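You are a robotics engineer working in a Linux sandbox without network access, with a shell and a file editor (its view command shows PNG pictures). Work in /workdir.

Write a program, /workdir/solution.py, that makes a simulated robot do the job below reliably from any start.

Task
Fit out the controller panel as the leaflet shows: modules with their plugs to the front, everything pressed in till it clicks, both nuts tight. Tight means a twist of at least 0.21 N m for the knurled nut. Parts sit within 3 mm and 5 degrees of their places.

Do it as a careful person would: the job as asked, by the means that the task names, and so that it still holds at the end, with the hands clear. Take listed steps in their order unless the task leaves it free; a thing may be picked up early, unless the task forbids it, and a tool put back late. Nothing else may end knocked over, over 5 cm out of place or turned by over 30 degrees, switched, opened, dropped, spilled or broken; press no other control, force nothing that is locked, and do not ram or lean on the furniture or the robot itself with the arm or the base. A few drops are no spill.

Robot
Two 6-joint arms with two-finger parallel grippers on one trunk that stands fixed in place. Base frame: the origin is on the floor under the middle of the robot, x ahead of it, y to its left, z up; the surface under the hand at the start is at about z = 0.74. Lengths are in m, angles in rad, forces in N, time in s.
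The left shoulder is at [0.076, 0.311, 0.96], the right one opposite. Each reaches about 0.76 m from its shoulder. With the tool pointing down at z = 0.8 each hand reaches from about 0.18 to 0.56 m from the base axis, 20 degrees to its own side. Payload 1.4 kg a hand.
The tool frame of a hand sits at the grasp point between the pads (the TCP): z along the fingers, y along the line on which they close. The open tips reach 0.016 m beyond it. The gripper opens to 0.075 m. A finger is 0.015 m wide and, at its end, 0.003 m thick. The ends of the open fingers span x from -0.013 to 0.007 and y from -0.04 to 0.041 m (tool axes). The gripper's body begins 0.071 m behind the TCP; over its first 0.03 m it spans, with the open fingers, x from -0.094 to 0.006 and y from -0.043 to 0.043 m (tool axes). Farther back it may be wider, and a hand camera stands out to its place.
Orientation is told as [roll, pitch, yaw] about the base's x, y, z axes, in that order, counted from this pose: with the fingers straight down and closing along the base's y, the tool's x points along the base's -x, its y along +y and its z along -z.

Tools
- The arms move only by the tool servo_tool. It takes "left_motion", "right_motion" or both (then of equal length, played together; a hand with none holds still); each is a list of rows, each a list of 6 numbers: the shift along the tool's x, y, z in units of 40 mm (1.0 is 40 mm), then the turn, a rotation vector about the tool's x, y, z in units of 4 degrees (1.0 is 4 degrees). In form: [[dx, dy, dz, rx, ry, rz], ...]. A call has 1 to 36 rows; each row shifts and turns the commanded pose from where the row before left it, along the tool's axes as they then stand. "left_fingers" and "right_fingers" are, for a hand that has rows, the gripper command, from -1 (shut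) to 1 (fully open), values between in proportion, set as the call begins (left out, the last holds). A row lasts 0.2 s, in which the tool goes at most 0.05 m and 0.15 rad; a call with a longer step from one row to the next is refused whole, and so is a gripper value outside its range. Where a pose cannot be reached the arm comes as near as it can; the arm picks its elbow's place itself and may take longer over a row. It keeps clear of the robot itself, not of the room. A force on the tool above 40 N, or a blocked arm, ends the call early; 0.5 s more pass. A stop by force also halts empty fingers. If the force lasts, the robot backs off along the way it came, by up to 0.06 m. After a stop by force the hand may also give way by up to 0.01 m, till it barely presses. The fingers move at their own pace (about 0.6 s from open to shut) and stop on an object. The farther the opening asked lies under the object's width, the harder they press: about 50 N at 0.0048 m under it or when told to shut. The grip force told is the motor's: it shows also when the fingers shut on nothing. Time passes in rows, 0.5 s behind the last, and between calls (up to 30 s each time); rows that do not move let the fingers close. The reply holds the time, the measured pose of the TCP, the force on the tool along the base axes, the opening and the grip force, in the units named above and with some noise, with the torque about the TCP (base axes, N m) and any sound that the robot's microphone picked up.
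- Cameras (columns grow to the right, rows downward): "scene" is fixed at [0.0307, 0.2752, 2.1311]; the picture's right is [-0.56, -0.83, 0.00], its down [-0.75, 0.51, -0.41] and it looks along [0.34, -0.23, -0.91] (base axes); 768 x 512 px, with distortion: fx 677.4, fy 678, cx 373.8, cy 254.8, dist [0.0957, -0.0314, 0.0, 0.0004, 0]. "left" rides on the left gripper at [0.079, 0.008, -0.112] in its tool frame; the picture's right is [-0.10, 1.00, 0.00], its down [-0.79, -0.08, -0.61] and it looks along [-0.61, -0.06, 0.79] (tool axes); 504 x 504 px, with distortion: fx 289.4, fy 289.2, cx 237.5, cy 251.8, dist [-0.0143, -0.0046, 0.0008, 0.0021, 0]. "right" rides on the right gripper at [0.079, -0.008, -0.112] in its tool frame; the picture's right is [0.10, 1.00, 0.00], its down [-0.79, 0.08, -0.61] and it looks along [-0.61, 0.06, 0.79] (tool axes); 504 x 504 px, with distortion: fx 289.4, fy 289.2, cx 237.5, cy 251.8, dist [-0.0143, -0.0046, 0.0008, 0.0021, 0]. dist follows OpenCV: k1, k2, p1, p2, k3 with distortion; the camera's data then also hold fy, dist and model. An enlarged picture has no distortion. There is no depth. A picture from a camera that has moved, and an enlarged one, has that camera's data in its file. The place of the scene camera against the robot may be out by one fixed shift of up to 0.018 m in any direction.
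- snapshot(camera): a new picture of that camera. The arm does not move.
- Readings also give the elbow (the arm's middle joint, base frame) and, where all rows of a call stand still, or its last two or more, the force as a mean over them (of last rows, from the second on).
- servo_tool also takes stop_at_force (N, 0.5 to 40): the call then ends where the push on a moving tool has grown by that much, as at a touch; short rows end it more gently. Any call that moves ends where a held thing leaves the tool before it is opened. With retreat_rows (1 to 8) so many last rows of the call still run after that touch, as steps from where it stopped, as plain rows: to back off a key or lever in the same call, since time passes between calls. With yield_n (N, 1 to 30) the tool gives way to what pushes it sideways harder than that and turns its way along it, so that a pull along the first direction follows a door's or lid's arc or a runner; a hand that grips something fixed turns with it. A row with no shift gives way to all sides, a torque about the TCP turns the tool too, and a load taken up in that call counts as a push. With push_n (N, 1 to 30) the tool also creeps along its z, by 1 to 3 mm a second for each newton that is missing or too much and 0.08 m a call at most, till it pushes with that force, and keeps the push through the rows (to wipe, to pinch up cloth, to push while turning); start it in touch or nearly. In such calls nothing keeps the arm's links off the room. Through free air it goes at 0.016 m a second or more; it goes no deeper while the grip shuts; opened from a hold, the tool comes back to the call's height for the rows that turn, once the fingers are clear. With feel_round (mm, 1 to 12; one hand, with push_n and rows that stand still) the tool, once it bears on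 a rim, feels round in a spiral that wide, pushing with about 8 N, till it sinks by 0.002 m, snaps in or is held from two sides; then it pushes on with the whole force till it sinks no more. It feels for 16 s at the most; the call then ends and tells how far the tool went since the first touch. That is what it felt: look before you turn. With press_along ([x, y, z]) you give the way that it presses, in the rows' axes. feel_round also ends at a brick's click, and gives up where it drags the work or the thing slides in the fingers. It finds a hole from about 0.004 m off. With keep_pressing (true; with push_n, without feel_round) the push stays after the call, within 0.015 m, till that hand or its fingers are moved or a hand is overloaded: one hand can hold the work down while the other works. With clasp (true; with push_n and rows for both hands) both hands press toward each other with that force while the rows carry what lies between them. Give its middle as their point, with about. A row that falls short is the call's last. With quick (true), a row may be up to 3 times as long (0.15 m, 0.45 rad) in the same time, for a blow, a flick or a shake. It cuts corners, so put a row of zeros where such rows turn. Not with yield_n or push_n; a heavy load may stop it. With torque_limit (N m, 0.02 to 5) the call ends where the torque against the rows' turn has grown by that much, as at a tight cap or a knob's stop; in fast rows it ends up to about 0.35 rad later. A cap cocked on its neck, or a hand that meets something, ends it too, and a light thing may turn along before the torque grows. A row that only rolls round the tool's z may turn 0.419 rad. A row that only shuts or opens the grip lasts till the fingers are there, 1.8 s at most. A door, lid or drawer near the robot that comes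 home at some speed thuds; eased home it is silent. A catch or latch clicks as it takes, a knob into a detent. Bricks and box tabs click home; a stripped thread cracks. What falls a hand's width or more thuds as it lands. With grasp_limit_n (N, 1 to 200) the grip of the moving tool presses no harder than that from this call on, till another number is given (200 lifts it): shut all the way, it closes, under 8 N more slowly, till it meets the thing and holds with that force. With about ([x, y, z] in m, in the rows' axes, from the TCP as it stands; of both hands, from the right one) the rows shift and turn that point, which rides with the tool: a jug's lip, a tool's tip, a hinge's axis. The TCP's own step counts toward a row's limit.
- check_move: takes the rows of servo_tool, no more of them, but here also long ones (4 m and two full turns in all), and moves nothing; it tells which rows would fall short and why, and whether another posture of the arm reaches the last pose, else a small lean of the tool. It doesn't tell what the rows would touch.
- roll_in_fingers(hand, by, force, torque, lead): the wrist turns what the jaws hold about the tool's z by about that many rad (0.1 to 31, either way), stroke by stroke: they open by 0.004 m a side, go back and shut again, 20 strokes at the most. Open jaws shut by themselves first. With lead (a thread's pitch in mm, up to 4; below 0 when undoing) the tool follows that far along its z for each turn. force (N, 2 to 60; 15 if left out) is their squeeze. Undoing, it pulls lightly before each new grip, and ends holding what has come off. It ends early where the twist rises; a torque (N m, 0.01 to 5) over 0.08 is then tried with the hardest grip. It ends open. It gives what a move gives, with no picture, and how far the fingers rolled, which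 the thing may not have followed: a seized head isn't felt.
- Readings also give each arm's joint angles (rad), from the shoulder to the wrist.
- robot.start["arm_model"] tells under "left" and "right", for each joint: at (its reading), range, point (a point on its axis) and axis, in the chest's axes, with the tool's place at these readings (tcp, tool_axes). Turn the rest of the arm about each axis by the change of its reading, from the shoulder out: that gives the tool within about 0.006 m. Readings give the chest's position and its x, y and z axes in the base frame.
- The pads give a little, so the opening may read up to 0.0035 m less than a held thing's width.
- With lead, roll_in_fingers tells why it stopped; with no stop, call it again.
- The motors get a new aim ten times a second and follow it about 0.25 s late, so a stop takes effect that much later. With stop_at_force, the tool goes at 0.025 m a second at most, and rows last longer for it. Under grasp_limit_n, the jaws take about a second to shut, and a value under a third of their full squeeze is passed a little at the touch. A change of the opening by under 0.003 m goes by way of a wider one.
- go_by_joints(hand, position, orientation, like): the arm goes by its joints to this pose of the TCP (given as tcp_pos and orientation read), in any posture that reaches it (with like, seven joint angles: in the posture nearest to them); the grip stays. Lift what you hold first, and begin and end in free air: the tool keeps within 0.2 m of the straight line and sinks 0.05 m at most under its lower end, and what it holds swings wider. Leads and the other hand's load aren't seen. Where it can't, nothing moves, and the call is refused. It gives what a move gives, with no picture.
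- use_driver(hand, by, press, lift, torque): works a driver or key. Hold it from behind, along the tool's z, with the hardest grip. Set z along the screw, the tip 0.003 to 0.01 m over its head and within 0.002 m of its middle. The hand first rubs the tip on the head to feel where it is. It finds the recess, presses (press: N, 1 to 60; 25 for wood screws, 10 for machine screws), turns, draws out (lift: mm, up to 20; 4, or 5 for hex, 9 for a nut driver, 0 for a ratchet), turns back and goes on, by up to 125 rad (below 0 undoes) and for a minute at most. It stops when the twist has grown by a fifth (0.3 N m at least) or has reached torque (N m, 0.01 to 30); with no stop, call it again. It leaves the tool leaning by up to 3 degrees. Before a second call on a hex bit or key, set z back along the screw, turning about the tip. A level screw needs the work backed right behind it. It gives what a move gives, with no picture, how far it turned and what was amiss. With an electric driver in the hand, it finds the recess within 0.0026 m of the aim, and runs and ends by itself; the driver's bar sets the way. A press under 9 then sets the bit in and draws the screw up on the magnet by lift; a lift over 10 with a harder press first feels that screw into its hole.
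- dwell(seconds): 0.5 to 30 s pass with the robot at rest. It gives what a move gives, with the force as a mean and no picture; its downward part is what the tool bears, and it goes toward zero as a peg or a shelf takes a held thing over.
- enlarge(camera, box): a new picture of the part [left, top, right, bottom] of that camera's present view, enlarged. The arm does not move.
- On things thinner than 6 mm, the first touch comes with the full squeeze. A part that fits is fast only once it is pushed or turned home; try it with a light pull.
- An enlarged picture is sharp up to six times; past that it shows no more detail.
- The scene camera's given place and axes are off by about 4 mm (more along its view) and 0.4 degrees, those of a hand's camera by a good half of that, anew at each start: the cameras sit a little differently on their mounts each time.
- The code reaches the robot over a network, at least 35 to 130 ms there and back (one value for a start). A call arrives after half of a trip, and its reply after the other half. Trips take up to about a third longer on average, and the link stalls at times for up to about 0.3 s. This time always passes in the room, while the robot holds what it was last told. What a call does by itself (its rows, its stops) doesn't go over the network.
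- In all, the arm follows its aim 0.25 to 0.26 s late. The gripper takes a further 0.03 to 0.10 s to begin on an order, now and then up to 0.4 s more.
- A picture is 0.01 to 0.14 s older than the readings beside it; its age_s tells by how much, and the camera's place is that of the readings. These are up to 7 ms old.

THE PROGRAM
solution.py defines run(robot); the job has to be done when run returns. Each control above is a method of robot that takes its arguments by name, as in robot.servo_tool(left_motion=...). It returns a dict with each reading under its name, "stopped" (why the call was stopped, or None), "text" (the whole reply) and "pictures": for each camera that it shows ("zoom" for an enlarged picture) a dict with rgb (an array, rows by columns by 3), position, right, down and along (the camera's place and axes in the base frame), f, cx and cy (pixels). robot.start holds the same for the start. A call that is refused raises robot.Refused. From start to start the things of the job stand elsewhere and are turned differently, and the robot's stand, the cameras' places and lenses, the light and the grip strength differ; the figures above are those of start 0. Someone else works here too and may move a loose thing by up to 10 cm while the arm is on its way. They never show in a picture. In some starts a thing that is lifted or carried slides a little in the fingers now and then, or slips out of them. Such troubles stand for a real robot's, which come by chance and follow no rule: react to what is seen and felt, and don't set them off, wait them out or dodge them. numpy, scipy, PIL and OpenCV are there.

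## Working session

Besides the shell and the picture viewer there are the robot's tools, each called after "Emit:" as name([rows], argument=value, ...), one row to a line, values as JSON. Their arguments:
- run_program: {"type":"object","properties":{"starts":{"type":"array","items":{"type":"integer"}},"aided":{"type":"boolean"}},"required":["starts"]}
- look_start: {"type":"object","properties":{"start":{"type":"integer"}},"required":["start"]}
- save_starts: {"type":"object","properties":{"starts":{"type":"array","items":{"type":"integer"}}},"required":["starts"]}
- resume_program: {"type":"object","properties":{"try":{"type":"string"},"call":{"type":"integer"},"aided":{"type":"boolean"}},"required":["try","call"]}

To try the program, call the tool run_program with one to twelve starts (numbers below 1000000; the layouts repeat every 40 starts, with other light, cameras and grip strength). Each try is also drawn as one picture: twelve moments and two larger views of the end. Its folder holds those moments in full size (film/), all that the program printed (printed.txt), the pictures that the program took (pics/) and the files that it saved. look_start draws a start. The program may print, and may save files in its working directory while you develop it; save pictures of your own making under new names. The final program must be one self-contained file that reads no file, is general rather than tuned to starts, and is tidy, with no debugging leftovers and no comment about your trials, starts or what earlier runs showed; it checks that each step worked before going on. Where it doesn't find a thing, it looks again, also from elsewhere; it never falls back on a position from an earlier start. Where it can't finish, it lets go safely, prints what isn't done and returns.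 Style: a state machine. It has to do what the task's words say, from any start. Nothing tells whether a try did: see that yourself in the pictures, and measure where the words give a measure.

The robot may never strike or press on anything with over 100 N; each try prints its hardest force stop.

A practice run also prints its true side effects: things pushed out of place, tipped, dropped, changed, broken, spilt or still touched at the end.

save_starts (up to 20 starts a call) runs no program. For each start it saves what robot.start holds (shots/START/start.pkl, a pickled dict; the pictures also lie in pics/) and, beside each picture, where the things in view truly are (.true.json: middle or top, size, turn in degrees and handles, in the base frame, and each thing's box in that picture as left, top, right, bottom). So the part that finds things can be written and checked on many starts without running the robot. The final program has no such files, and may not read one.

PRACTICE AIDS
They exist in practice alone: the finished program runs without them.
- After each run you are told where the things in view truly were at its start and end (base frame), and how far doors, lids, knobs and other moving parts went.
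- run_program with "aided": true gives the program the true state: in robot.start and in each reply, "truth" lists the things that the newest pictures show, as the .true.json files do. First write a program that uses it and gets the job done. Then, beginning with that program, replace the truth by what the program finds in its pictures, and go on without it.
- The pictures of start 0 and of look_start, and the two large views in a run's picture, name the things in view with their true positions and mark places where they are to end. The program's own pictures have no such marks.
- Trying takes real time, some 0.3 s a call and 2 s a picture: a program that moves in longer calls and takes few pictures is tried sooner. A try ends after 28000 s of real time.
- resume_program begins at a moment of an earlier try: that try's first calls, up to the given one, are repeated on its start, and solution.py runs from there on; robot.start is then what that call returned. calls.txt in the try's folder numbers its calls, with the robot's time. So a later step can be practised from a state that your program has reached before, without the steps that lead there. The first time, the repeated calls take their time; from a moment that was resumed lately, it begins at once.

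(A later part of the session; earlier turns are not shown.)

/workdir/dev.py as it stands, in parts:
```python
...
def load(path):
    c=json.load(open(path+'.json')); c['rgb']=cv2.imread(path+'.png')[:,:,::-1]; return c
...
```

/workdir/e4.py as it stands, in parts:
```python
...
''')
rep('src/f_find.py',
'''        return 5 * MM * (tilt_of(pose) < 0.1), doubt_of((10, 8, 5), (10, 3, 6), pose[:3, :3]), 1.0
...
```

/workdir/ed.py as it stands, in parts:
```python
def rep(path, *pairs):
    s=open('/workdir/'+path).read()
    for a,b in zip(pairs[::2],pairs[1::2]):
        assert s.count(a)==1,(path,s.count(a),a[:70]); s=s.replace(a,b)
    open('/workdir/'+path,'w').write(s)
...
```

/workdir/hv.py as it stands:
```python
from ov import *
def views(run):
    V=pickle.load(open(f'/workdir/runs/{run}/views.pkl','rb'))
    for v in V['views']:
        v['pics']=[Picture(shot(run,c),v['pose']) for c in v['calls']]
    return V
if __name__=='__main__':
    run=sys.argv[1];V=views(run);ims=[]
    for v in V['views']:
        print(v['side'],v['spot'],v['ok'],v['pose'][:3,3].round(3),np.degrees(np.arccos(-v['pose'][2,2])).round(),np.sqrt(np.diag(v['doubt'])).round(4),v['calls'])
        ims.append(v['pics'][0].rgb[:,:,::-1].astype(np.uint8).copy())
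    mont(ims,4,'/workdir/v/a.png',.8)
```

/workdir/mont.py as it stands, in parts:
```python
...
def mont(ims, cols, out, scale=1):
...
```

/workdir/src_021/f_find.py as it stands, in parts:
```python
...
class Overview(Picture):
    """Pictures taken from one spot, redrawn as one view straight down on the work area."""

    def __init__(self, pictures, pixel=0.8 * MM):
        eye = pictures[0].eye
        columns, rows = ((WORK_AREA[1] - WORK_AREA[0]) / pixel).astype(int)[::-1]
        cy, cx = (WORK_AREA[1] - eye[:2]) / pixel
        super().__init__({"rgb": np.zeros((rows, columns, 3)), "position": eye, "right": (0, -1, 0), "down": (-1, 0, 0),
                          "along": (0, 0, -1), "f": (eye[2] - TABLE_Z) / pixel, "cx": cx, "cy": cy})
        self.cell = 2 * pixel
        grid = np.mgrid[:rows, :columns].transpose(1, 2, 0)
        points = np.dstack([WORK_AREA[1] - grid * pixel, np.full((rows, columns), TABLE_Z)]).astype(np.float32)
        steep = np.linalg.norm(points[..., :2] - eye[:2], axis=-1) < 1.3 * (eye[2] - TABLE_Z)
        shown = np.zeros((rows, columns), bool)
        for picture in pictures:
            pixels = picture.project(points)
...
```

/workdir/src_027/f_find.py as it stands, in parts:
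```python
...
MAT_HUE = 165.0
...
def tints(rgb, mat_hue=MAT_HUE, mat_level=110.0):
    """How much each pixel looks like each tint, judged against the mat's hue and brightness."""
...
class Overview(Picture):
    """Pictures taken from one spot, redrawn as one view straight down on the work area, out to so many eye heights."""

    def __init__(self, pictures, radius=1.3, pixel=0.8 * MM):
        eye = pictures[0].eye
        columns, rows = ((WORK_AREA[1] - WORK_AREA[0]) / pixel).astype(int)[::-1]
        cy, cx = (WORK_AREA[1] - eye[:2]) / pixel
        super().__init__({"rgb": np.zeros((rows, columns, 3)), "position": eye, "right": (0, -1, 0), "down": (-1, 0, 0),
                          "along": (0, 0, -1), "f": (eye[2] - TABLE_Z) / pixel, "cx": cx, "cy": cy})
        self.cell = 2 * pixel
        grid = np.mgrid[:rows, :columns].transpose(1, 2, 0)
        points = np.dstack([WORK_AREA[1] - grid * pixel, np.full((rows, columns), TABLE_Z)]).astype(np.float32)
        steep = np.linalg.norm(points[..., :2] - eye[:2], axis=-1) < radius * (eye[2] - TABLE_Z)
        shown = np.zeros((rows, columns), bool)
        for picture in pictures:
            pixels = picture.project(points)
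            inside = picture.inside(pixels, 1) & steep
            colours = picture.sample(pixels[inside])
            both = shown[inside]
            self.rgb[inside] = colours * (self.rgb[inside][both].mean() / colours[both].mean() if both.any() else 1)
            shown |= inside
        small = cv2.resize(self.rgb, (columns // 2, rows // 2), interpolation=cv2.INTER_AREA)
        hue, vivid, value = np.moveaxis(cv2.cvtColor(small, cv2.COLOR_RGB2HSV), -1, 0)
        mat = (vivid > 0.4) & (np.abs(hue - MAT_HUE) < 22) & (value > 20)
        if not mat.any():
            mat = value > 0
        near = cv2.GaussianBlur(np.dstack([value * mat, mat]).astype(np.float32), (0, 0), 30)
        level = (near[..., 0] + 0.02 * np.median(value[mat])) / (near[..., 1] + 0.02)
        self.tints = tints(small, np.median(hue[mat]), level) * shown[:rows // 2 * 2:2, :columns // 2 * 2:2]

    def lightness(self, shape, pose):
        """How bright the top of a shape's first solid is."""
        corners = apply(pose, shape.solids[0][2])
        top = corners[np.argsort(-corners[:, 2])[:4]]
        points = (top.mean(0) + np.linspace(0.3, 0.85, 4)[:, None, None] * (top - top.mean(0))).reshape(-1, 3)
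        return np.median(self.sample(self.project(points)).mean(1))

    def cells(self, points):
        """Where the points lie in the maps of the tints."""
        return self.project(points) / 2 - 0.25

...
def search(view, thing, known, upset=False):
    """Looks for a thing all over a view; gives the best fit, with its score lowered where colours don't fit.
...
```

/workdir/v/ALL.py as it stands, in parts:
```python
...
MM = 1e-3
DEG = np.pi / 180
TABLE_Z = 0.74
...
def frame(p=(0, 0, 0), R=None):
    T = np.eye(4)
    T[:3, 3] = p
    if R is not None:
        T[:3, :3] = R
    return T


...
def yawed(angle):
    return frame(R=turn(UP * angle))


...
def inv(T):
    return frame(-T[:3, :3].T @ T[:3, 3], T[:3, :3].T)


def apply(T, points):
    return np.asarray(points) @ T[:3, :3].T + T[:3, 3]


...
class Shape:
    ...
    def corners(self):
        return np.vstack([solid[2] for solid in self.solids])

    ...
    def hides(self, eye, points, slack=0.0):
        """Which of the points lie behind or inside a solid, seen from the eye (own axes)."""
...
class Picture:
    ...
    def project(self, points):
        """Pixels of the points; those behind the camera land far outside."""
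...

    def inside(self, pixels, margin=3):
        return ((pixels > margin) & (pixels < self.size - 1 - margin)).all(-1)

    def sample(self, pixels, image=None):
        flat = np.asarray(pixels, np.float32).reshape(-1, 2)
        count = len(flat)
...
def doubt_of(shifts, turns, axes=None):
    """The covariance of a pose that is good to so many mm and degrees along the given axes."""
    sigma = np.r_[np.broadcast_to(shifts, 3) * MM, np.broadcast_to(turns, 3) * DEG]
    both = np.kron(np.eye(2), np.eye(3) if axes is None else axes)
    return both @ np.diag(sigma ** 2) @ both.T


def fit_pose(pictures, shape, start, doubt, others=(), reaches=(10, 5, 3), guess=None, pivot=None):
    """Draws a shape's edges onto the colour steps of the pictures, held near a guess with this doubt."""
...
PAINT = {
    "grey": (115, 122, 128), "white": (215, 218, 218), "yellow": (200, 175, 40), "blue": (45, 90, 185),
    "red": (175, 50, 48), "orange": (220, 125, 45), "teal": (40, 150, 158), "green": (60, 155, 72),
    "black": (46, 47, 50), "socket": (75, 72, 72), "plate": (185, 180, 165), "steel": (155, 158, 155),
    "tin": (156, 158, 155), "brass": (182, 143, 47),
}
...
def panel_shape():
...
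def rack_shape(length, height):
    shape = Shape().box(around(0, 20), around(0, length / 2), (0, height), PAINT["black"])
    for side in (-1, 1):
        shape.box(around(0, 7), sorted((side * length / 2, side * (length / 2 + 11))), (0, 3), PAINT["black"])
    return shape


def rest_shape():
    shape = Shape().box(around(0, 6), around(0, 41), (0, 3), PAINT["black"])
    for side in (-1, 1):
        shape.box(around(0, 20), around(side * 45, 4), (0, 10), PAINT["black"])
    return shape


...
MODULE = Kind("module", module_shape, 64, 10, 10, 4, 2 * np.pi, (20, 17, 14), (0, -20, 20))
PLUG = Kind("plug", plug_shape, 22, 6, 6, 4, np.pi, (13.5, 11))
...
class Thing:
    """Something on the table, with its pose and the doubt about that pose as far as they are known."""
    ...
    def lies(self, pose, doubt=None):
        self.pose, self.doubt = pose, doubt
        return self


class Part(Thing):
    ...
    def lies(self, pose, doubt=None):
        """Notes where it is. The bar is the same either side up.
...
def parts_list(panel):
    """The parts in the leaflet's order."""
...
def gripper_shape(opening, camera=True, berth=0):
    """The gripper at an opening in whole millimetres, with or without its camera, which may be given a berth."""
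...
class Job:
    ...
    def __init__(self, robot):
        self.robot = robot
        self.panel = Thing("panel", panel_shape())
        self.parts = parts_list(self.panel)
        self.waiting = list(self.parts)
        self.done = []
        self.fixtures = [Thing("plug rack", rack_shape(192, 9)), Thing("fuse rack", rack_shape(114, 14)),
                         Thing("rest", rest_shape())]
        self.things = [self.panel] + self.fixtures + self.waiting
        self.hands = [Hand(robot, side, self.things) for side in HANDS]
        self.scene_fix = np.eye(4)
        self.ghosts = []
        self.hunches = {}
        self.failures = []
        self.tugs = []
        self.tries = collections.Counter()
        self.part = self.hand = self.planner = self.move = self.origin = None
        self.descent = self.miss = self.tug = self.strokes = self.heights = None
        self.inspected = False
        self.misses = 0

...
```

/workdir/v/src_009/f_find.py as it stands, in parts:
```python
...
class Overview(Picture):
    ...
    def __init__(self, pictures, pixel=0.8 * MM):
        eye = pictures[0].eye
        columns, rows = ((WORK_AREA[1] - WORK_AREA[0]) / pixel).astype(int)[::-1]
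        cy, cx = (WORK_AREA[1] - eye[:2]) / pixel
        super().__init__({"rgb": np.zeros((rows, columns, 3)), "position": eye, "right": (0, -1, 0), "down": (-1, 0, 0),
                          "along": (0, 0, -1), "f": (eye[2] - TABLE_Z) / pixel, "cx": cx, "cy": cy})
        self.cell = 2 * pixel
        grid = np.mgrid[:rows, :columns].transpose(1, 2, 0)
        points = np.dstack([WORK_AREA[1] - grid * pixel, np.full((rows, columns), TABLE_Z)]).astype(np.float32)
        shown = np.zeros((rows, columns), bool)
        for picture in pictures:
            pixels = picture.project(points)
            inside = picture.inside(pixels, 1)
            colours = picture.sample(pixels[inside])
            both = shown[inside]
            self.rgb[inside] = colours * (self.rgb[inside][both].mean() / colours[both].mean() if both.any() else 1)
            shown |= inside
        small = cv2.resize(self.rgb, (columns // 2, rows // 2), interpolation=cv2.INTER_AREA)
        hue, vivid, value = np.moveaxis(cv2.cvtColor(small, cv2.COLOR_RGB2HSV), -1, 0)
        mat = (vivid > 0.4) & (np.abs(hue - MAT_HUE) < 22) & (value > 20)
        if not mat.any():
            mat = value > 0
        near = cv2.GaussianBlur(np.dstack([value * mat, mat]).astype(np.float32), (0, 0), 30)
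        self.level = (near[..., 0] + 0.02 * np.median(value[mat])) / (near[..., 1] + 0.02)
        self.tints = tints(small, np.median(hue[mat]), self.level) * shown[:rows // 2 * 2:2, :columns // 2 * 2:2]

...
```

```bash
cd /workdir && cat > e.py <<'E'
from ed import *
rep('src/f_find.py',
'''    """Pictures taken from one spot, redrawn as one view straight down on the work area, out to so many eye heights."""

    def __init__(self, pictures, radius=1.3, pixel=0.8 * MM):
        eye = pictures[0].eye
''','''    """Pictures taken from one spot, redrawn as one view straight down on the work area.
    That of a hand's camera is partly covered by the gripper, and ends where it gets too flat."""

    def __init__(self, pictures, doubt, gripper=None, pixel=0.8 * MM):
        self.doubt, self.cover = doubt, [] if gripper is None else [(*gripper, 2 * MM)]
        eye = pictures[0].eye
''',
'''        steep = np.linalg.norm(points[..., :2] - eye[:2], axis=-1) < radius * (eye[2] - TABLE_Z)
        shown = np.zeros((rows, columns), bool)
        for picture in pictures:
            pixels = picture.project(points)
            inside = picture.inside(pixels, 1) & steep
''','''        shown = np.zeros((rows, columns), bool)
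        for picture in pictures:
            pixels = picture.project(points)
            inside = picture.inside(pixels, 1)
''',
'''            shown |= inside
        small''','''            shown |= inside
        for shape, pose, slack in self.cover:
            coarse = points[2::4, 2::4]
            hidden = shape.hides(apply(inv(pose), eye), apply(inv(pose), coarse.reshape(-1, 3)), slack)
            hidden |= np.linalg.norm(coarse[..., :2] - eye[:2], axis=-1).ravel() > 2 * (eye[2] - TABLE_Z)
            shown &= cv2.resize(np.uint8(hidden).reshape(coarse.shape[:2]), (columns, rows)) == 0
        self.shown = shown
        small''',
'''    def lightness(self''','''    def inside(self, pixels, margin=3):
        column, row = np.moveaxis(np.clip(pixels, 0, self.size - 1).astype(int), -1, 0)
        return super().inside(pixels, margin) & self.shown[row, column]

    def lightness(self''')
E
python e.py; cat > hs.py <<'E'
from hv import *
NAMES={'power module':'grey module','processor module':'white module','safety module':'yellow module','input module':'blue module','output module':'red module','hold-down bar':'tin bar'}
def truth(start):
    T=json.load(open(glob.glob(f'/workdir/shots/{start%40}/pics/*scene*.true.json')[0]))['things']
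    out={};pl=iter(['grey','white','yellow','blue','red']);rl=iter(['orange','teal','teal','orange'])
    for t in T:
        if t['name'] in NAMES: out.setdefault(NAMES[t['name']],[]).append(t['centre'][:2])
        elif t['name']=='plug-in relay': out.setdefault(next(rl)+' relay',[]).append(t['centre'][:2])
    for c,y in zip(['grey','white','yellow','blue','red'],(.363,.287,.401,.325,.249)): out[c+' plug']=[(.48,y)]
    for c,y in zip(['yellow','green','red'],(-.225,-.263,-.187)): out[c+' fuse']=[(.565,y)]
    out['plug rack']=[(.48,.325)];out['fuse rack']=[(.565,-.225)]
    return {k:np.array(v) for k,v in out.items()}
def world(V):
    panel=Thing('panel',panel_shape()).lies(V['panel'],doubt_of(.15,.07))
    parts=parts_list(panel)
    fx=[Thing("plug rack", rack_shape(192, 9)), Thing("fuse rack", rack_shape(114, 14)),Thing("rest", rest_shape())]
    return panel,parts,fx
def overviews(V,pick=range(8)):
    return [Overview(v['pics'],doubt_of((4,4,1),(.5,.5,2)),(gripper_shape(75,False),v['tool'])) for i,v in enumerate(V['views']) if i in pick]
def err(V,tr,th,pose):
    if pose is None or th.name not in tr: return -1
    m=apply(pose,th.shape.corners.mean(0))[:2]-(V['panel'][:2,3]-(.5736,.030))
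    return np.linalg.norm(tr[th.name]-m,axis=1).min()/MM
if __name__=='__main__':
  for s in map(int,sys.argv[1:]):
    V=views(f'028_start{s}');tr=truth(s);O=overviews(V)
    print(s)
    res={}
    t0=time.time()
    for i,view in enumerate(O):
        panel,parts,fx=world(V)
        order = ["module", "rack", "bar", "relay", "fuse", "plug", "nut", "rest"]
        things=fx+parts;known=[panel]
        for k,th in enumerate(sorted(things,key=lambda t:(order.index(t.name.split()[-1]),'white' not in t.name))):
            f=search(view,th,known)
            if f.score>(.56 if th.loose else .35): known.append(th.lies(f.pose,f.doubt))
            res.setdefault((k,th.name),[]).append('      -     ' if f.score<.3 else f'{f.score:.2f}/{f.count:3d} {min(err(V,tr,th,f.pose),99):3.0f}')
    for k,v in res.items(): print(f'{k[1]:14s}',' | '.join(v))
    print(time.time()-t0)
    mont([o.rgb[:,:,::-1].astype(np.uint8)*o.shown[...,None].astype(np.uint8) for o in O],3,'/workdir/v/a.png',.35)
E
python hs.py 174
```

```text
174
white module   0.37/ 50  99 |       -      | 0.31/ 74  99 |       -      | 0.93/ 90  99 | 0.89/118   2 | 0.91/121   2 | 0.90/119   2
grey module    0.41/ 52   2 |       -      |       -      |       -      | 0.62/ 55  99 | 0.94/ 63   1 |       -      | 0.94/ 62   1
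yellow module        -      |       -      |       -      |       -      |       -      | 0.89/ 94   1 | 0.92/ 90   2 | 0.88/ 93   1
blue module          -      |       -      |       -      |       -      |       -      | 0.64/108   2 | 0.73/118   2 | 0.65/117   1
red module     0.48/ 47  27 |       -      |       -      |       -      | 0.73/110   1 | 0.82/105   1 | 0.87/102   1 | 0.83/106   1
plug rack      0.33/117  99 |       -      |       -      |       -      | 0.69/136   1 | 0.62/136   2 |       -      |       -     
fuse rack      0.74/ 97   2 | 0.77/ 90   2 |       -      | 0.76/ 90   2 |       -      |       -      |       -      |       -     
tin bar        0.77/107  12 | 0.97/135   2 | 0.98/135   1 | 0.98/135   2 | 0.88/115   5 | 0.60/ 66  99 |       -      | 0.59/ 69  99
orange relay   0.71/ 34  72 |       -      |       -      |       -      | 0.68/ 63   1 |       -      |       -      |       -     
teal relay     0.72/ 56  73 | 0.69/ 51  73 |       -      |       -      |       -      |       -      |       -      |       -     
teal relay     0.68/ 41   1 |       -      |       -      |       -      |       -      |       -      |       -      |       -     
orange relay   0.71/ 56   0 |       -      |       -      |       -      |       -      |       -      |       -      |       -     
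yellow fuse    0.89/ 19   1 | 0.96/ 24   0 | 0.74/ 31  99 | 0.93/ 24   0 | 0.84/ 32   4 | 0.68/ 26  99 | 0.74/ 40  99 | 0.71/ 35  99
green fuse     0.98/ 19   1 | 0.89/ 17   1 |       -      | 0.84/ 22   1 |       -      |       -      |       -      |       -     
red fuse       0.89/ 27   1 | 0.95/ 24   0 | 0.59/ 35  99 | 0.94/ 24   0 | 0.83/ 36   3 | 0.74/ 26  99 | 0.65/ 39  99 | 0.56/ 34  99
white plug     0.40/ 28  99 | 0.56/ 34  99 | 0.75/ 36  99 | 0.54/ 33  99 | 0.99/ 19   0 | 0.99/ 19   1 | 0.49/ 16  99 | 0.46/ 33  99
grey plug      0.44/ 28  99 | 0.37/ 30  99 | 0.39/ 36  99 | 0.56/ 32  99 | 0.88/ 25   0 | 0.79/ 24   1 | 0.48/ 16  99 | 0.47/ 29  99
yellow plug    0.34/ 23  99 | 0.64/ 20  99 | 0.38/ 35  99 | 0.68/ 20  99 | 0.94/ 27   0 |       -      |       -      |       -     
blue plug            -      | 0.42/ 38  99 | 0.58/ 13  99 |       -      | 0.88/ 24   0 | 0.95/ 19   0 | 0.34/ 18  99 | 0.39/ 15  99
red plug       0.56/ 41  99 |       -      | 0.43/ 27  99 | 0.31/ 31  99 | 0.93/ 19   0 |       -      |       -      |       -     
brass nut      0.74/ 61  -1 | 0.84/ 61  -1 | 0.85/ 62  -1 | 0.84/ 61  -1 | 0.44/ 62  -1 |       -      |       -      |       -     
brass nut      0.68/ 36  -1 |       -      |       -      |       -      | 0.44/ 62  -1 |       -      |       -      |       -     
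rest           0.62/ 61  -1 | 0.67/ 56  -1 | 0.65/ 55  -1 | 0.69/ 55  -1 | 0.40/ 72  -1 |       -      | 0.35/ 88  -1 | 0.31/ 50  -1
74.00320267677307
```

View /workdir/v/a.png

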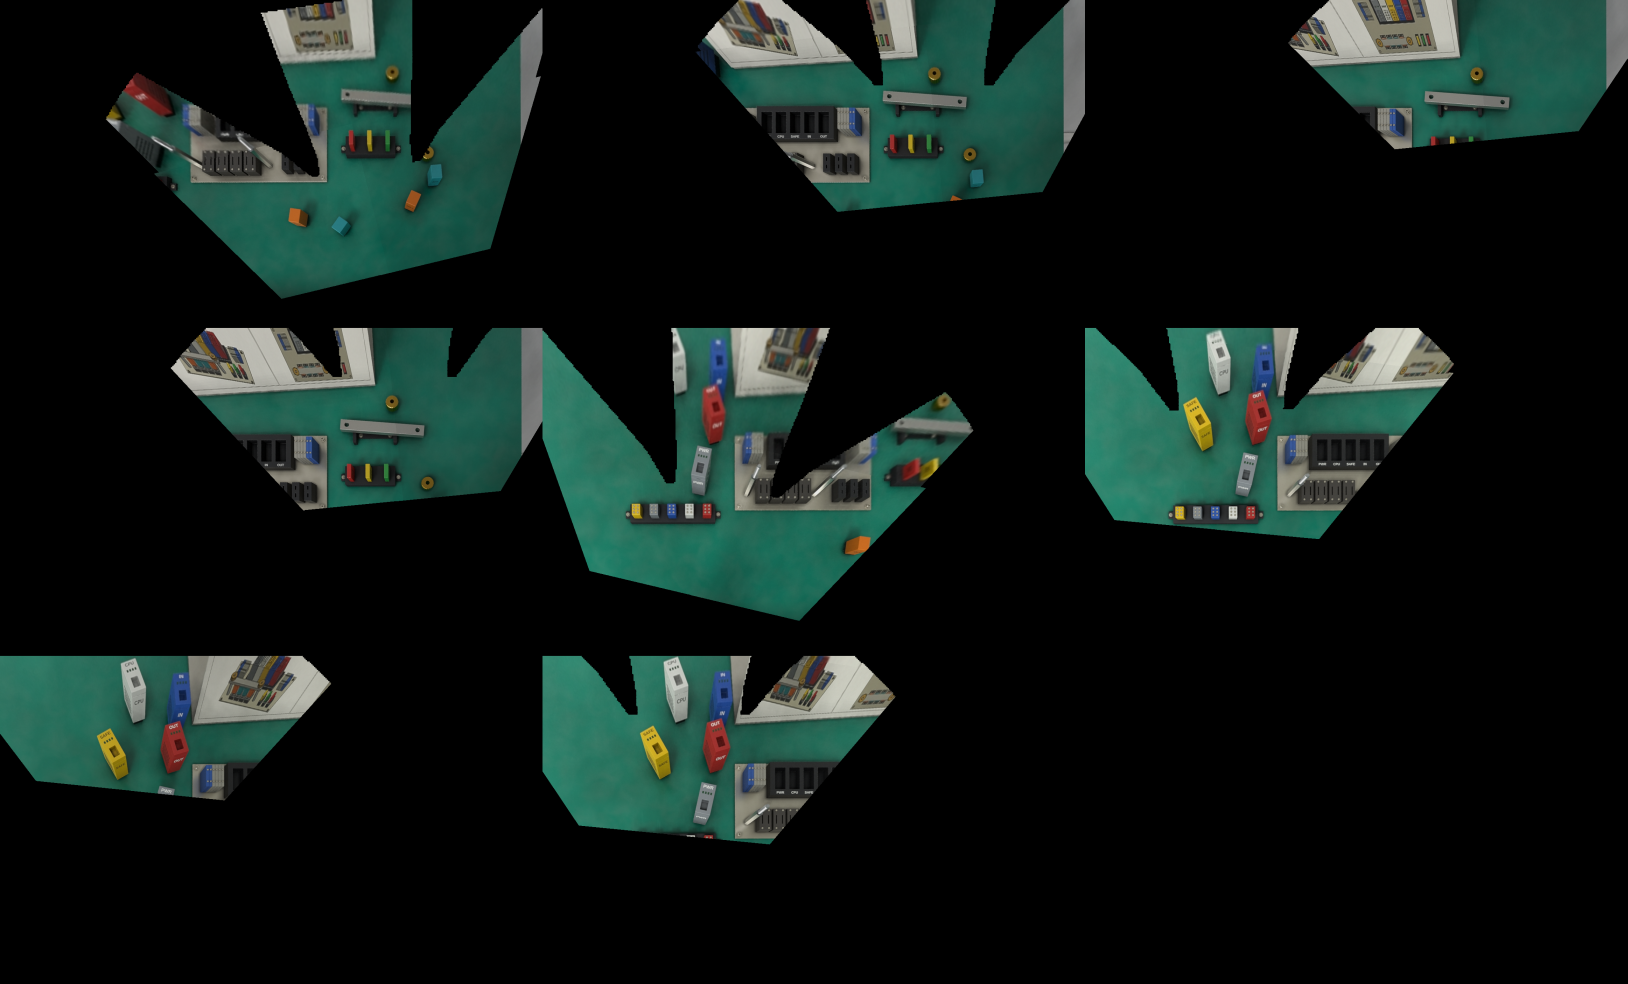

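```bash
cd /workdir && cat > e.py <<'E'
from ed import *
rep('src/f_find.py',
'''        level = (near[..., 0] + 0.02 * np.median(value[mat])) / (near[..., 1] + 0.02)
        self.tints = tints(small, np.median(hue[mat]), level) *''','''        self.level = (near[..., 0] + 0.02 * np.median(value[mat])) / (near[..., 1] + 0.02)
        self.tints = tints(small, np.median(hue[mat]), self.level) *''',
'''        mat = (vivid > 0.4) & (np.abs(hue - MAT_HUE) < 22) & (value > 20)
''','''        mat = (vivid > 0.4) & (np.abs(hue - MAT_HUE) < 22) & (value > 20)
''')
rep('hs.py',"out.setdefault(next(rl)+' relay',[]).append(t['centre'][:2])","[out.setdefault(c+' relay',[]).append(t['centre'][:2]) for c in ('orange','teal')]")
E
python e.py; cat > hl.py <<'E'
from hs import *
S=[177, 56, 173, 174, 89, 43, 172, 99, 161, 162, 88, 164]
def tops(view,shape,pose):
    corners = apply(pose, shape.solids[0][2])
    top = corners[np.argsort(-corners[:, 2])[:4]]
    top=top[np.argsort(np.arctan2(*(top-top.mean(0))[:,:2].T))]
    a=np.linspace(.1,.9,9)
    P=np.array([top[0]+u*(top[1]-top[0])+v*(top[3]-top[0]) for u in a for v in a])
    px=view.project(P)
    if view.inside(px).mean()<.9: return None
    val=view.sample(px).mean(1);lev=view.sample(view.cells(P),view.level).mean()
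    return np.percentile(val,[30,50,75]),lev
for s in S:
    V=views(f'028_start{s}');tr=truth(s);O=overviews(V,(4,5,6,7))
    T=json.load(open(glob.glob(f'/workdir/shots/{s%40}/pics/*scene*.true.json')[0]))['things']
    panel,parts,fx=world(V);off=V['panel'][:2,3]-(.5736,.030)
    out=[]
    for kind,nm in ((MODULE,('power module','processor module')),(PLUG,None)):
        for k,c in enumerate(('grey','white')):
            row=[]
            for view in O:
                if nm:
                    t=[t for t in T if t['name']==nm[k]]
                    if not t: continue
                    P=frame((*(t[0]['centre'][:2]+off),TABLE_Z))@yawed((t[0]['yaw']+90)*DEG)
                else: P=frame((*(tr[c+' plug'][0]+off),TABLE_Z+.003))
                sh=kind.make(PAINT['white'])
                f=fit_pose([view],sh,P,doubt_of((4,4,.5),(.5,.5,3)),view.cover,(7,4,3))
                r=tops(view,sh,f.pose) if f.score>.5 else None
                row.append('   -     ' if r is None else f'{r[0][1]/r[1]:.2f},{r[0][2]/r[1]:.2f}')
            out.append(' '.join(row))
    print(s,' || '.join(out))
E
python hl.py
```

```text
177 1.55,1.57 1.58,1.59    -      1.58,1.59 ||    -      2.29,2.31 2.23,2.24 2.24,2.26 || 1.26,1.30 1.37,1.41    -         -      || 2.03,2.12 2.30,2.37    -         -     
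56 1.48,1.49 1.46,1.47    -      1.47,1.48 ||    -      1.81,1.85 1.72,1.83 1.84,1.86 ||    -         -         -         -      || 1.65,2.11    -         -         -     
173 1.50,1.51 1.49,1.53    -      1.47,1.51 ||    -         -      1.92,1.92 1.92,1.93 || 1.29,1.31 1.43,1.45    -         -      || 2.02,2.07 2.30,2.35    -         -     
174 1.37,1.38 1.37,1.38    -      1.37,1.39 ||    -      1.79,1.81 1.79,1.81 1.78,1.81 || 1.20,1.22 1.28,1.31    -         -      || 1.91,1.99 2.11,2.17    -         -     
89 1.29,1.33 1.29,1.33    -      1.28,1.32 ||    -      1.80,1.82 1.80,1.81 1.79,1.80 || 1.26,1.29    -         -         -      || 2.00,2.05 2.23,2.28    -         -     
43 1.43,1.44 1.45,1.47 1.45,1.50 1.43,1.47 || 1.70,1.80 1.77,1.84 1.81,1.85 1.77,1.81 || 1.24,1.28 1.35,1.39    -         -      || 1.97,2.06 2.23,2.28    -         -     
172 1.41,1.43 1.38,1.42    -      1.35,1.38 ||    -      1.85,1.87 1.83,1.85 1.84,1.86 || 1.21,1.24 1.27,1.29    -         -      || 1.95,1.99 2.13,2.18    -         -     
99 1.53,1.55 1.47,1.52    -      1.48,1.54 ||    -      1.91,1.93 1.88,1.89 1.90,1.91 || 1.21,1.24 1.29,1.32    -         -      || 1.97,2.03 2.19,2.24    -         -     
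161 1.43,1.46 1.39,1.42    -      1.36,1.39 ||    -      1.97,1.99 1.96,1.97 1.96,1.98 || 1.23,1.27 1.35,1.39    -         -      || 1.86,1.90 2.01,2.04    -         -     
162 1.56,1.60 1.56,1.58    -      1.56,1.57 ||    -      1.80,1.83 1.83,1.85 1.78,1.80 || 1.27,1.31 1.39,1.42    -         -      || 1.95,1.97 2.10,2.12    -         -     
88 1.42,1.47 1.44,1.46 1.45,1.47 1.43,1.44 ||    -      1.81,1.81 1.79,1.80 1.80,1.81 || 1.21,1.24 1.33,1.35    -         -      || 1.94,2.01 2.17,2.21    -         -     
164 1.55,1.59 1.52,1.55    -      1.50,1.55 ||    -      2.01,2.03 1.98,2.00 1.97,1.99 || 1.32,1.35 1.45,1.48    -         -      || 2.06,2.10 2.23,2.28    -         -     
```

```bash
cd /workdir && sed -n 330,729p src/h_job.py
```

```text
        hand, part, move = self.hand, self.part, self.move
        self.failures.append(move)
        hand.sounds.clear()
        for height in (6, 3):
            hand.glide([self.above(height)], 0.5 if height > 3 else 0.2)
            if not hand.sight_closely(part, hand.close_up(part, part.pose)):
                return self.look_around
            if self.has_moved(15, 20):
                return self.plan
            aside = (inv(self.above(height)) @ hand.pose)[1, 3] / MM
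            if abs(aside) < (hand.opening - move.span) / 2 - 2.5:
                break
        entry = part.footing @ move.entry
        hand.glide([entry], 0.2)
        short = gap(entry, hand.pose)[2]
        if short > 1.5 * MM:
            hand.glide([raised(entry, -0.5 * short)], 0.2)
        if gap(entry, hand.pose)[2] > 5 * MM:
            hand.lift(30)
            self.failures += [move, move]
            return self.find if len(self.failures) > 5 else self.plan
        if part.on_table and apply(entry, PAD * MM)[:, 2].min() < TABLE_Z + 4.5 * MM:
            force = -UP * (8 if part.kind is BAR else 2.5)
            hand.send(hand.aim + np.outer((0.5, 1), hand.bend(hand.q, force, entry[:3, 3])))
        slide = (inv(hand.pose) @ entry)[:3, 3] * (1, 0, 1)
        with contextlib.suppress(Blocked):
            hand.send(hand.aim, 0, still=3)
        if not move.width - 4.5 < hand.opening < move.width + 7:
            hand.relax()
            hand.grip(min(move.span + 12, FULL_OPENING))
            hand.lift(30)
            return self.look_around
        hand.load, hand.hold = part, frame(slide) @ inv(move.held)
        self.origin, part.pose, part.clicked = part.footing, None, False
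        hand.lift(45, 0.5)
        if hand.reading("finger_force") < 15:
            part.pose = self.origin
            hand.release(12)
            hand.lift(25)
            return self.look_around
        hand.search_load(hand.close_up(part, hand.pose @ hand.hold), 3)
        self.misses = 0
        return self.carry

    def carry(self):
        """Chooses where to take the part, as it now lies in the fingers."""
        front_seen = self.part.kind is not MODULE or tilt_of(self.origin) < 45 * DEG
        ready = self.part is self.waiting[0] and front_seen and (self.hand.holds_firmly or self.tries["set_down"] > 3)
        self.move = self.planner.load_to_seat(self.hand) if ready else None
        return self.set_down if self.move is None else self.hover

    def set_down(self):
        """Stands the part on the table, to be taken anew."""
        hand, part = self.hand, self.part
        move = self.planner.load_to_stand(hand) or self.planner.load_to_table(hand)
        target = self.origin if move is None else move.target
        hand.travel(raised(target, 25 * MM) @ inv(hand.hold))
        hand.sight_load(hand.close_up(part, hand.pose @ hand.hold), 3, 4)
        hand.glide([raised(target, 14 * MM) @ inv(hand.hold)], 0.3)
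        Descent(hand, target @ inv(hand.hold), target[:3, 3]).run(2.0)
        hand.relax()
        spot = (hand.pose @ hand.hold)[:3, 3]
        part.lies(frame((*spot[:2], target[2, 3]), target[:3, :3]), doubt_of((6, 6, 0.5), (0.7, 0.7, 4)))
        hand.release(8)
        hand.lift(30)
        return self.look_around

    # ------------------------------------------------------------ fitting

    def over_seat(self, height):
        """The part's pose so many mm above where it first touches the panel."""
        part, target = self.part, self.move.target
        return raised(target, part.goal[2, 3] + (part.kind.touch + height) * MM - target[2, 3])

    def hover(self):
        """Brings the part over its seat and measures both."""
        hand, part = self.hand, self.part
        point = self.over_seat(0)[:3, 3]
        steps = np.array([(0, 0, 32), (0, -14, 32), (0, 14, 32), (0, 0, 50), (0, 0, 70)])
        poses = np.array([shift(*self.panel.pose[:3, :3] @ step) @ self.over_seat(0) for step in steps])
        costs = (self.planner.terrain.crowding(poses, part.shape.skin) + [0, 0.3, 0.3, 1.2, 1.8]
                 + lenient_strain(hand, poses @ inv(hand.hold), round(hand.opening), self.planner.terrain))
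        hand.travel(poses[costs.argmin()] @ inv(hand.hold))
        picture, hold = hand.picture(), hand.hold
        seen = hand.search_load(picture, 2)
        if not (hand.sight(self.panel, picture, point) and seen):
            return self.back_off
        if np.linalg.norm(gap(hold, hand.hold)[3:]) > 6 * DEG:
            return self.carry
        hand.glide([self.over_seat(15) @ inv(hand.hold)], 0.3)
        picture = hand.close_up(part, hand.pose @ hand.hold, part.goal)
        hand.sight(self.panel, picture, point)
        hand.sight_load(picture, 1, 1)
        self.descent = Descent(hand, self.over_seat(0) @ inv(hand.hold), point)
        return self.land

    def sunk(self, miss):
        """How many mm the part is in at such a miss; for the bar, at its higher end."""
        return -miss[2] / MM - BAR_HOLE * abs(miss[3]) * (self.part.kind is BAR)

    def land(self):
        """Lands the part lightly on its socket and looks whether it is in, or near enough to be pushed in."""
        kind, descent = self.part.kind, self.descent
        descent.run()
        pose = self.hand.load_in_place()
        if pose is None:
            return self.back_off
        self.miss = gap(self.over_seat(0), pose)
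        if np.linalg.norm(self.miss[:2]) > 12 * MM or self.miss[2] > 10 * MM:
            return self.back_off
        if kind is NUT and self.sunk(self.miss) > 5:
            return self.push
        if kind is NUT:
            # It rests on the stud, so what height it seems to have is an error along the line of sight.
            sight = pose[:3, 3] - (self.hand.pose @ self.hand.mount)[:3, 3]
            self.miss[:2] -= sight[:2] / min(sight[2], -np.linalg.norm(sight[:2])) * np.clip(self.miss[2], -2 * MM, MM)
            return self.adjust
        aside = np.abs(self.miss[:2] - descent.spot).max() / MM + abs(self.miss[5]) * BAR_HOLE * (kind is BAR)
        return self.push if self.sunk(self.miss) > 1.5 or aside < 1.5 + 0.1 * descent.runs else self.adjust

    def adjust(self):
        if self.descent.runs >= (12 if self.part.kind is NUT else 8):
            return self.back_off
        self.descent.take_out(self.miss)
        return self.land

    def back_off(self):
        """Lifts the part off to begin again, every other time with a new grip."""
        self.hand.relax()
        self.hand.lift(25)
        return self.hover if self.tries["back_off"] % 2 else self.set_down

    def push(self):
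        """Pushes the part in, harder and with a wiggle if need be. One that came in aslant only goes partway."""
        hand, kind, descent = self.hand, self.part.kind, self.descent
        aslant = tilt_of(self.move.target) > 1 * DEG
        if kind is BAR:
            forces, depth, enough, least = (6, 7), kind.touch, 14, 9
        elif kind is NUT:
            forces, depth, enough, least = (5, 5), kind.touch - kind.catch, 7.5, 5.5
        elif aslant:
            forces, depth, enough, least = (7, 8), kind.touch - kind.catch, 3, 2.5
        else:
            forces, depth, enough, least = CLICK_FORCES, kind.touch, np.inf, min(3.5, kind.touch - kind.catch - 0.3)
        aside = self.miss[:2] - descent.spot
        sunk, righting = self.sunk(self.miss), np.zeros(2)
        for i, force in enumerate(forces):
            if sunk > 1.5:
                step, steer = np.r_[righting, (2 - depth) * MM], (0, 0)
            else:
                step, steer = np.zeros(3), -2 * aside / max(np.linalg.norm(aside), 1 * MM)
            descent.press(force, step, steer, 1.5 * (i > 0), 0.15 * (i > 0 and kind is BAR))
            if hand.heard("snap"):
                return self.let_go
            pose = hand.load_in_place()
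            miss = self.miss if pose is None else gap(self.over_seat(0), pose)
            if np.linalg.norm(miss[:2]) > 8 * MM:
                return self.back_off
            sunk = sunk if pose is None else self.sunk(miss)
            if kind is MODULE and pose is not None and not aslant:
                righting = np.clip(2 * gap_at(pose, self.over_seat(0), hand.pose[:3, 3])[:2], -6 * MM, 6 * MM)
            if sunk > enough or i > 0 and sunk < least:
                break
        if sunk < least:
            return self.adjust
        return self.regrip if aslant else self.let_go

    def regrip(self):
        """Takes the module that stands aslant in its bay by its very top, where the fingers clear its neighbour."""
        hand, part = self.hand, self.part
        hand.relax()
        part.lies(hand.pose @ hand.hold, doubt_of(2, 2))
        goal = hand.pose
        hand.release(5)
        for look in range(4):
            excess, goal_excess = ((part.kind.height - TOP_GRIP) * MM - apply(inv(part.pose) @ pose, PAD * MM)[:, 2].min()
                                   for pose in (hand.pose, goal))
            if look and abs(excess) < 1.2 * MM:
                break
            hand.glide([frame(part.pose[:3, 2] * goal_excess) @ goal], 0.2)
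            picture = hand.close_up(part, part.pose)
            fit = hand.find(part, picture, part.pose, doubt_of(2, 2), hand.pose[:3, 3])
            part.pose = fit.pose if fit.score > SEEN else part.pose
        hand.send(hand.aim, 0, still=2)
        if abs(hand.opening - self.move.width + 1) > 3:
            hand.grip(self.move.width + 5)
            hand.lift(25)
            return self.check
        hand.load, hand.hold = part, inv(hand.pose) @ part.pose
        picture = hand.close_up(part, part.pose, part.goal)
        hand.sight(self.panel, picture, part.goal[:3, 3])
        hand.sight_load(picture, 2, 2)
        self.move.target = part.goal
        self.miss = gap(self.over_seat(0), hand.pose @ hand.hold)
        self.descent = Descent(hand, self.over_seat(0) @ inv(hand.hold), self.over_seat(0)[:3, 3])
        return self.push

    def let_go(self):
        """Opens the fingers and lifts them off; beside a module's neighbour, no wider than need be."""
        hand, part = self.hand, self.part
        hand.relax()
        part.lies(hand.pose @ hand.hold, doubt_of(2, 2))
        if part.kind is MODULE:
            hand.release(3.5, -part.goal[:3, 1] * MM)
        else:
            hand.release(5)
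        hand.lift(32)
        return self.reach_nut if part.kind is NUT else self.check

    def check(self):
        """Looks whether the part sits in its place, and whether it has clicked."""
        hand, part = self.hand, self.part
        seat = part.nearest_seat(part.pose)
        picture = hand.close_up(part, seat, raised(seat, 10 * MM))
        hand.sight(self.panel, picture, seat[:3, 3])
        clicked = hand.heard("snap")
        part.clicked |= clicked
        shares = (0,) if clicked else (0, 0.5, 1) if part.kind is BAR else (0.8,)
        fit = max((hand.find(part, picture, between(seat, part.pose, share), doubt_of((1, 1, 3), 2), seat[:3, 3])
                   for share in shares), key=lambda fit: fit.score)
        if fit.score < (PLAIN if part.kind is BAR else SEEN):
            return self.fitted if clicked else self.look_around
        part.pose = fit.pose
        off = part.off_seat(fit.pose)
        if not part.started:
            return self.fitted if clicked and off[2] < 4.5 * MM else self.plan
        level = tilt_of(fit.pose) < (1.5 if part.kind is BAR else 3) * DEG or self.tries["press"] >= 3
        if clicked or off[2] < 1.5 * MM and level and (part.clicked or part.kind is BAR):
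            return self.fitted
        return self.way_home() or self.plan

    def press(self):
        """Presses a part home that stands in its place. The fingertips stand apart on it, so that it can't rock."""
        part = self.part
        length, width, _ = np.ptp(part.shape.solids[0][2], axis=0) / MM
        opening = max(width - 11, 0)
        spot = np.array([np.clip(70 * part.pose[2, 0], -length / 5, length / 5), 0, part.kind.height]) * MM
        top = apply(part.pose, spot)
        righting = (apply(part.nearest_seat(part.pose), spot) - top) * (1, 1, 0)
        tools = [leaning(yaw_of(self.panel.pose) + yaw * DEG, lean * DEG)
                 for yaw in range(-30, 31, 15) for lean in range(10, 61, 5)]
        poses = np.array([frame(top) @ shift(*-apply(tool, FINGER_TIP)) @ tool for tool in tools])
        terrain = Terrain([thing for thing in self.things if thing is not part])
        costs = [strain(hand, raised(poses, 2 * MM), opening, terrain) + (hand is not self.hand)
                 + 3 * poses[:, 2, 2] + np.abs(poses[:, 0, 1]) for hand in self.hands]
        if not np.isfinite(costs).any():
            return self.plan
        side, best = np.unravel_index(np.argmin(costs), np.shape(costs))
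        hand = self.hands[side]
        self.use(hand)
        hand.travel(raised(poses[best], 16 * MM), opening)
        hand.sight(self.panel, hand.picture(), top)
        descent = Descent(hand, poses[best], top)
        hand.sounds.clear()
        descent.run()
        for i, force in enumerate((8, 8) if part.kind is BAR else CLICK_FORCES[:2]):
            if not hand.heard("snap"):
                descent.press(force, 0.6 * righting, wiggle=1.5 * i)
        hand.relax()
        hand.glide([raised(hand.pose, 20 * MM)], 0.4, 40)
        return self.check

    # ------------------------------------------------------------ the nuts

    def measure_nut(self):
        """How many mm the nut stands over its seat; None where it isn't seen on its stud."""
        hand, part = self.hand, self.part
        picture = hand.close_up(part, part.pose, part.goal)
        hand.sight(self.panel, picture, part.pose[:3, 3])
        fit = hand.find(part, picture, part.pose, doubt_of((0.7, 0.7, 2.5), 1), part.pose[:3, 3])
        if fit.score < 0.8 * SEEN:
            return None
        part.pose = raised(part.goal, fit.pose[2, 3] - part.goal[2, 3])
        return (part.pose[2, 3] - part.goal[2, 3]) / MM

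    def reach_nut(self):
        """Brings the open fingers around the nut on its stud."""
        part = self.part
        part.lies(raised(part.goal, np.clip(part.pose[2, 3] - part.goal[2, 3], 0, NUT.catch * MM)), doubt_of(2, 2))
        self.strokes = Strokes(self.hands, part, Terrain([thing for thing in self.things if thing is not part]))
        self.use(self.strokes.hand)
        self.hand.travel(self.strokes.start(NUT.catch + 22), Strokes.OPENING)
        height = self.measure_nut()
        if height is None:
            return self.look_around
        self.hand.glide([self.strokes.start(height + 6)], 0.3)
        self.hand.sight(self.panel, self.hand.close_up(part, part.pose), part.pose[:3, 3])
        self.hand.glide([self.strokes.start(height)], 0.2)
        self.heights = [height]
        return self.tighten if height < 1.5 and self.tries["screw"] > 8 else self.screw

    def screw(self):
        """Gives the nut a stroke and watches it sink."""
        heights = self.heights
        self.strokes.line_up(heights[-1])
        self.strokes.turn(heights[-1])
        self.strokes.go_back(heights[-1])
        height = self.measure_nut()
        if height is None:
            self.hand.lift(30)
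            return self.reach_nut
        heights.append(height)
        return self.tighten if len(heights) > 2 and heights[-3] - height < 0.4 and height < 1.5 else self.screw

    def tighten(self):
        """Twists the nut tight; screws on where it turns out not to be down yet."""
        height = self.heights[-1]
        self.strokes.line_up(height)
        twist = self.strokes.tighten()
        if twist < max(Strokes.FIRM - 0.05 * (self.tries["tighten"] - 1), TIGHT + TWIST_DOUBT):
            self.strokes.go_back(height)
            return self.screw
        print(f"A nut stands a twist that reads {twist:.2f} N m.")
        self.hand.grip(Strokes.OPENING)
        self.hand.lift(40)
        return self.fitted

    def fitted(self):
        """Counts the part as one with the panel from now on."""
        self.done.append(self.part)
        self.assemble(self.done)
        self.waiting.remove(self.part)
        self.things.remove(self.part)
        for notes in (self.tries, self.failures, self.ghosts):
            notes.clear()
        return self.choose

    def assemble(self, parts):
        self.panel.shape = functools.reduce(lambda shape, part: shape.joined(part.shape, part.seat), parts,
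                                            panel_shape())

    def inspect(self):
        """Looks over the parts that have clicked in, and puts those that have come loose back on the list."""
        self.inspected = not any(part.kind.foot for part in self.waiting)
        plugged = [part.colour for part in self.done if part.kind is PLUG]
        bare = [part for part in self.done if not (part.kind is MODULE and part.colour in plugged)]
        for row in filter(None, ([part for part in bare if part.kind is kind] for kind in (MODULE, PLUG, RELAY, FUSE))):
            aside = np.mean([part.seat[1, 3] for part in row]) / MM
            hand = self.hands[0 if aside > -10 else 1]
            self.use(hand)
            hand.travel(self.panel.pose @ shift(-90, aside, 135) @ leaning(0, 20 * DEG), FULL_OPENING, 3)
            hand.sight(self.panel, hand.picture())
            for part in row:
                self.assemble([other for other in self.done if other is not part])
                if not self.still_home(part):
                    self.done.remove(part)
                    self.things.append(part)
                    self.waiting = sorted(self.waiting + [part], key=self.parts.index)
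                self.assemble(self.done)
        for hand in self.hands:
            hand.popped = False
        return self.choose

    def still_home(self, part):
        """Whether a part is still pressed in; if not, notes where it is."""
        hand, seat = self.hand, part.goal
        picture = hand.close_up(part, seat, raised(seat, 10 * MM))
        hand.sight(self.panel, picture, seat[:3, 3])
        fit = hand.find(part, picture, raised(seat, 1.5 * MM), doubt_of((0.7, 0.7, 3), 1.5), seat[:3, 3])
        part.lies(fit.pose if fit.score > SEEN else None, doubt_of(2, 2))
        sits_well = part.off_seat(fit.pose)[2] < 2.6 * MM and tilt_of(fit.pose) < 4 * DEG
        return fit.count < 30 or fit.score > 0.3 and (fit.score < SEEN or sits_well)

    # ------------------------------------------------------------ trouble and the end

    def recover(self):
        """After a move was cut short or the load was lost: backs off upward and carries on from there."""
        hand = self.hand
        if hand is None or self.panel.pose is None:
            return self.survey
        if hand.load and hand.heard("snap"):
            return self.let_go
        opening = None if hand.load else min(hand.opening + 8, FULL_OPENING)
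        if hand.overstretched:
            hand.fold_back()
        hand.send(hand.q + hand.lag[:, 0], opening, grasp_limit_n=200)
        hand.glide([hand.aloft(raised(hand.pose, 20 * MM))], 0.5)
        if hand.load:
            return self.carry if self.tries["recover"] % 4 else self.set_down
        lying = self.part in self.waiting and self.part.pose is not None and not self.part.started
        return self.look_around if lying else self.choose

    def finish(self):
        """Tells what isn't done, puts down what a hand still holds and takes both hands away."""
        if self.waiting:
            print("Not done:", ", ".join(part.name for part in self.waiting))
        else:
            print("The panel is fitted out.")
        with contextlib.suppress(Trouble, self.robot.Refused):
            if self.hand is not None and self.hand.load:
                self.set_down()
        for hand, _ in itertools.product(self.hands, range(3)):
            with contextlib.suppress(Trouble, self.robot.Refused):
                if not hand.parked:
                    hand.release(8)
                    hand.park()


def run(robot):
    Job(robot).run()
```

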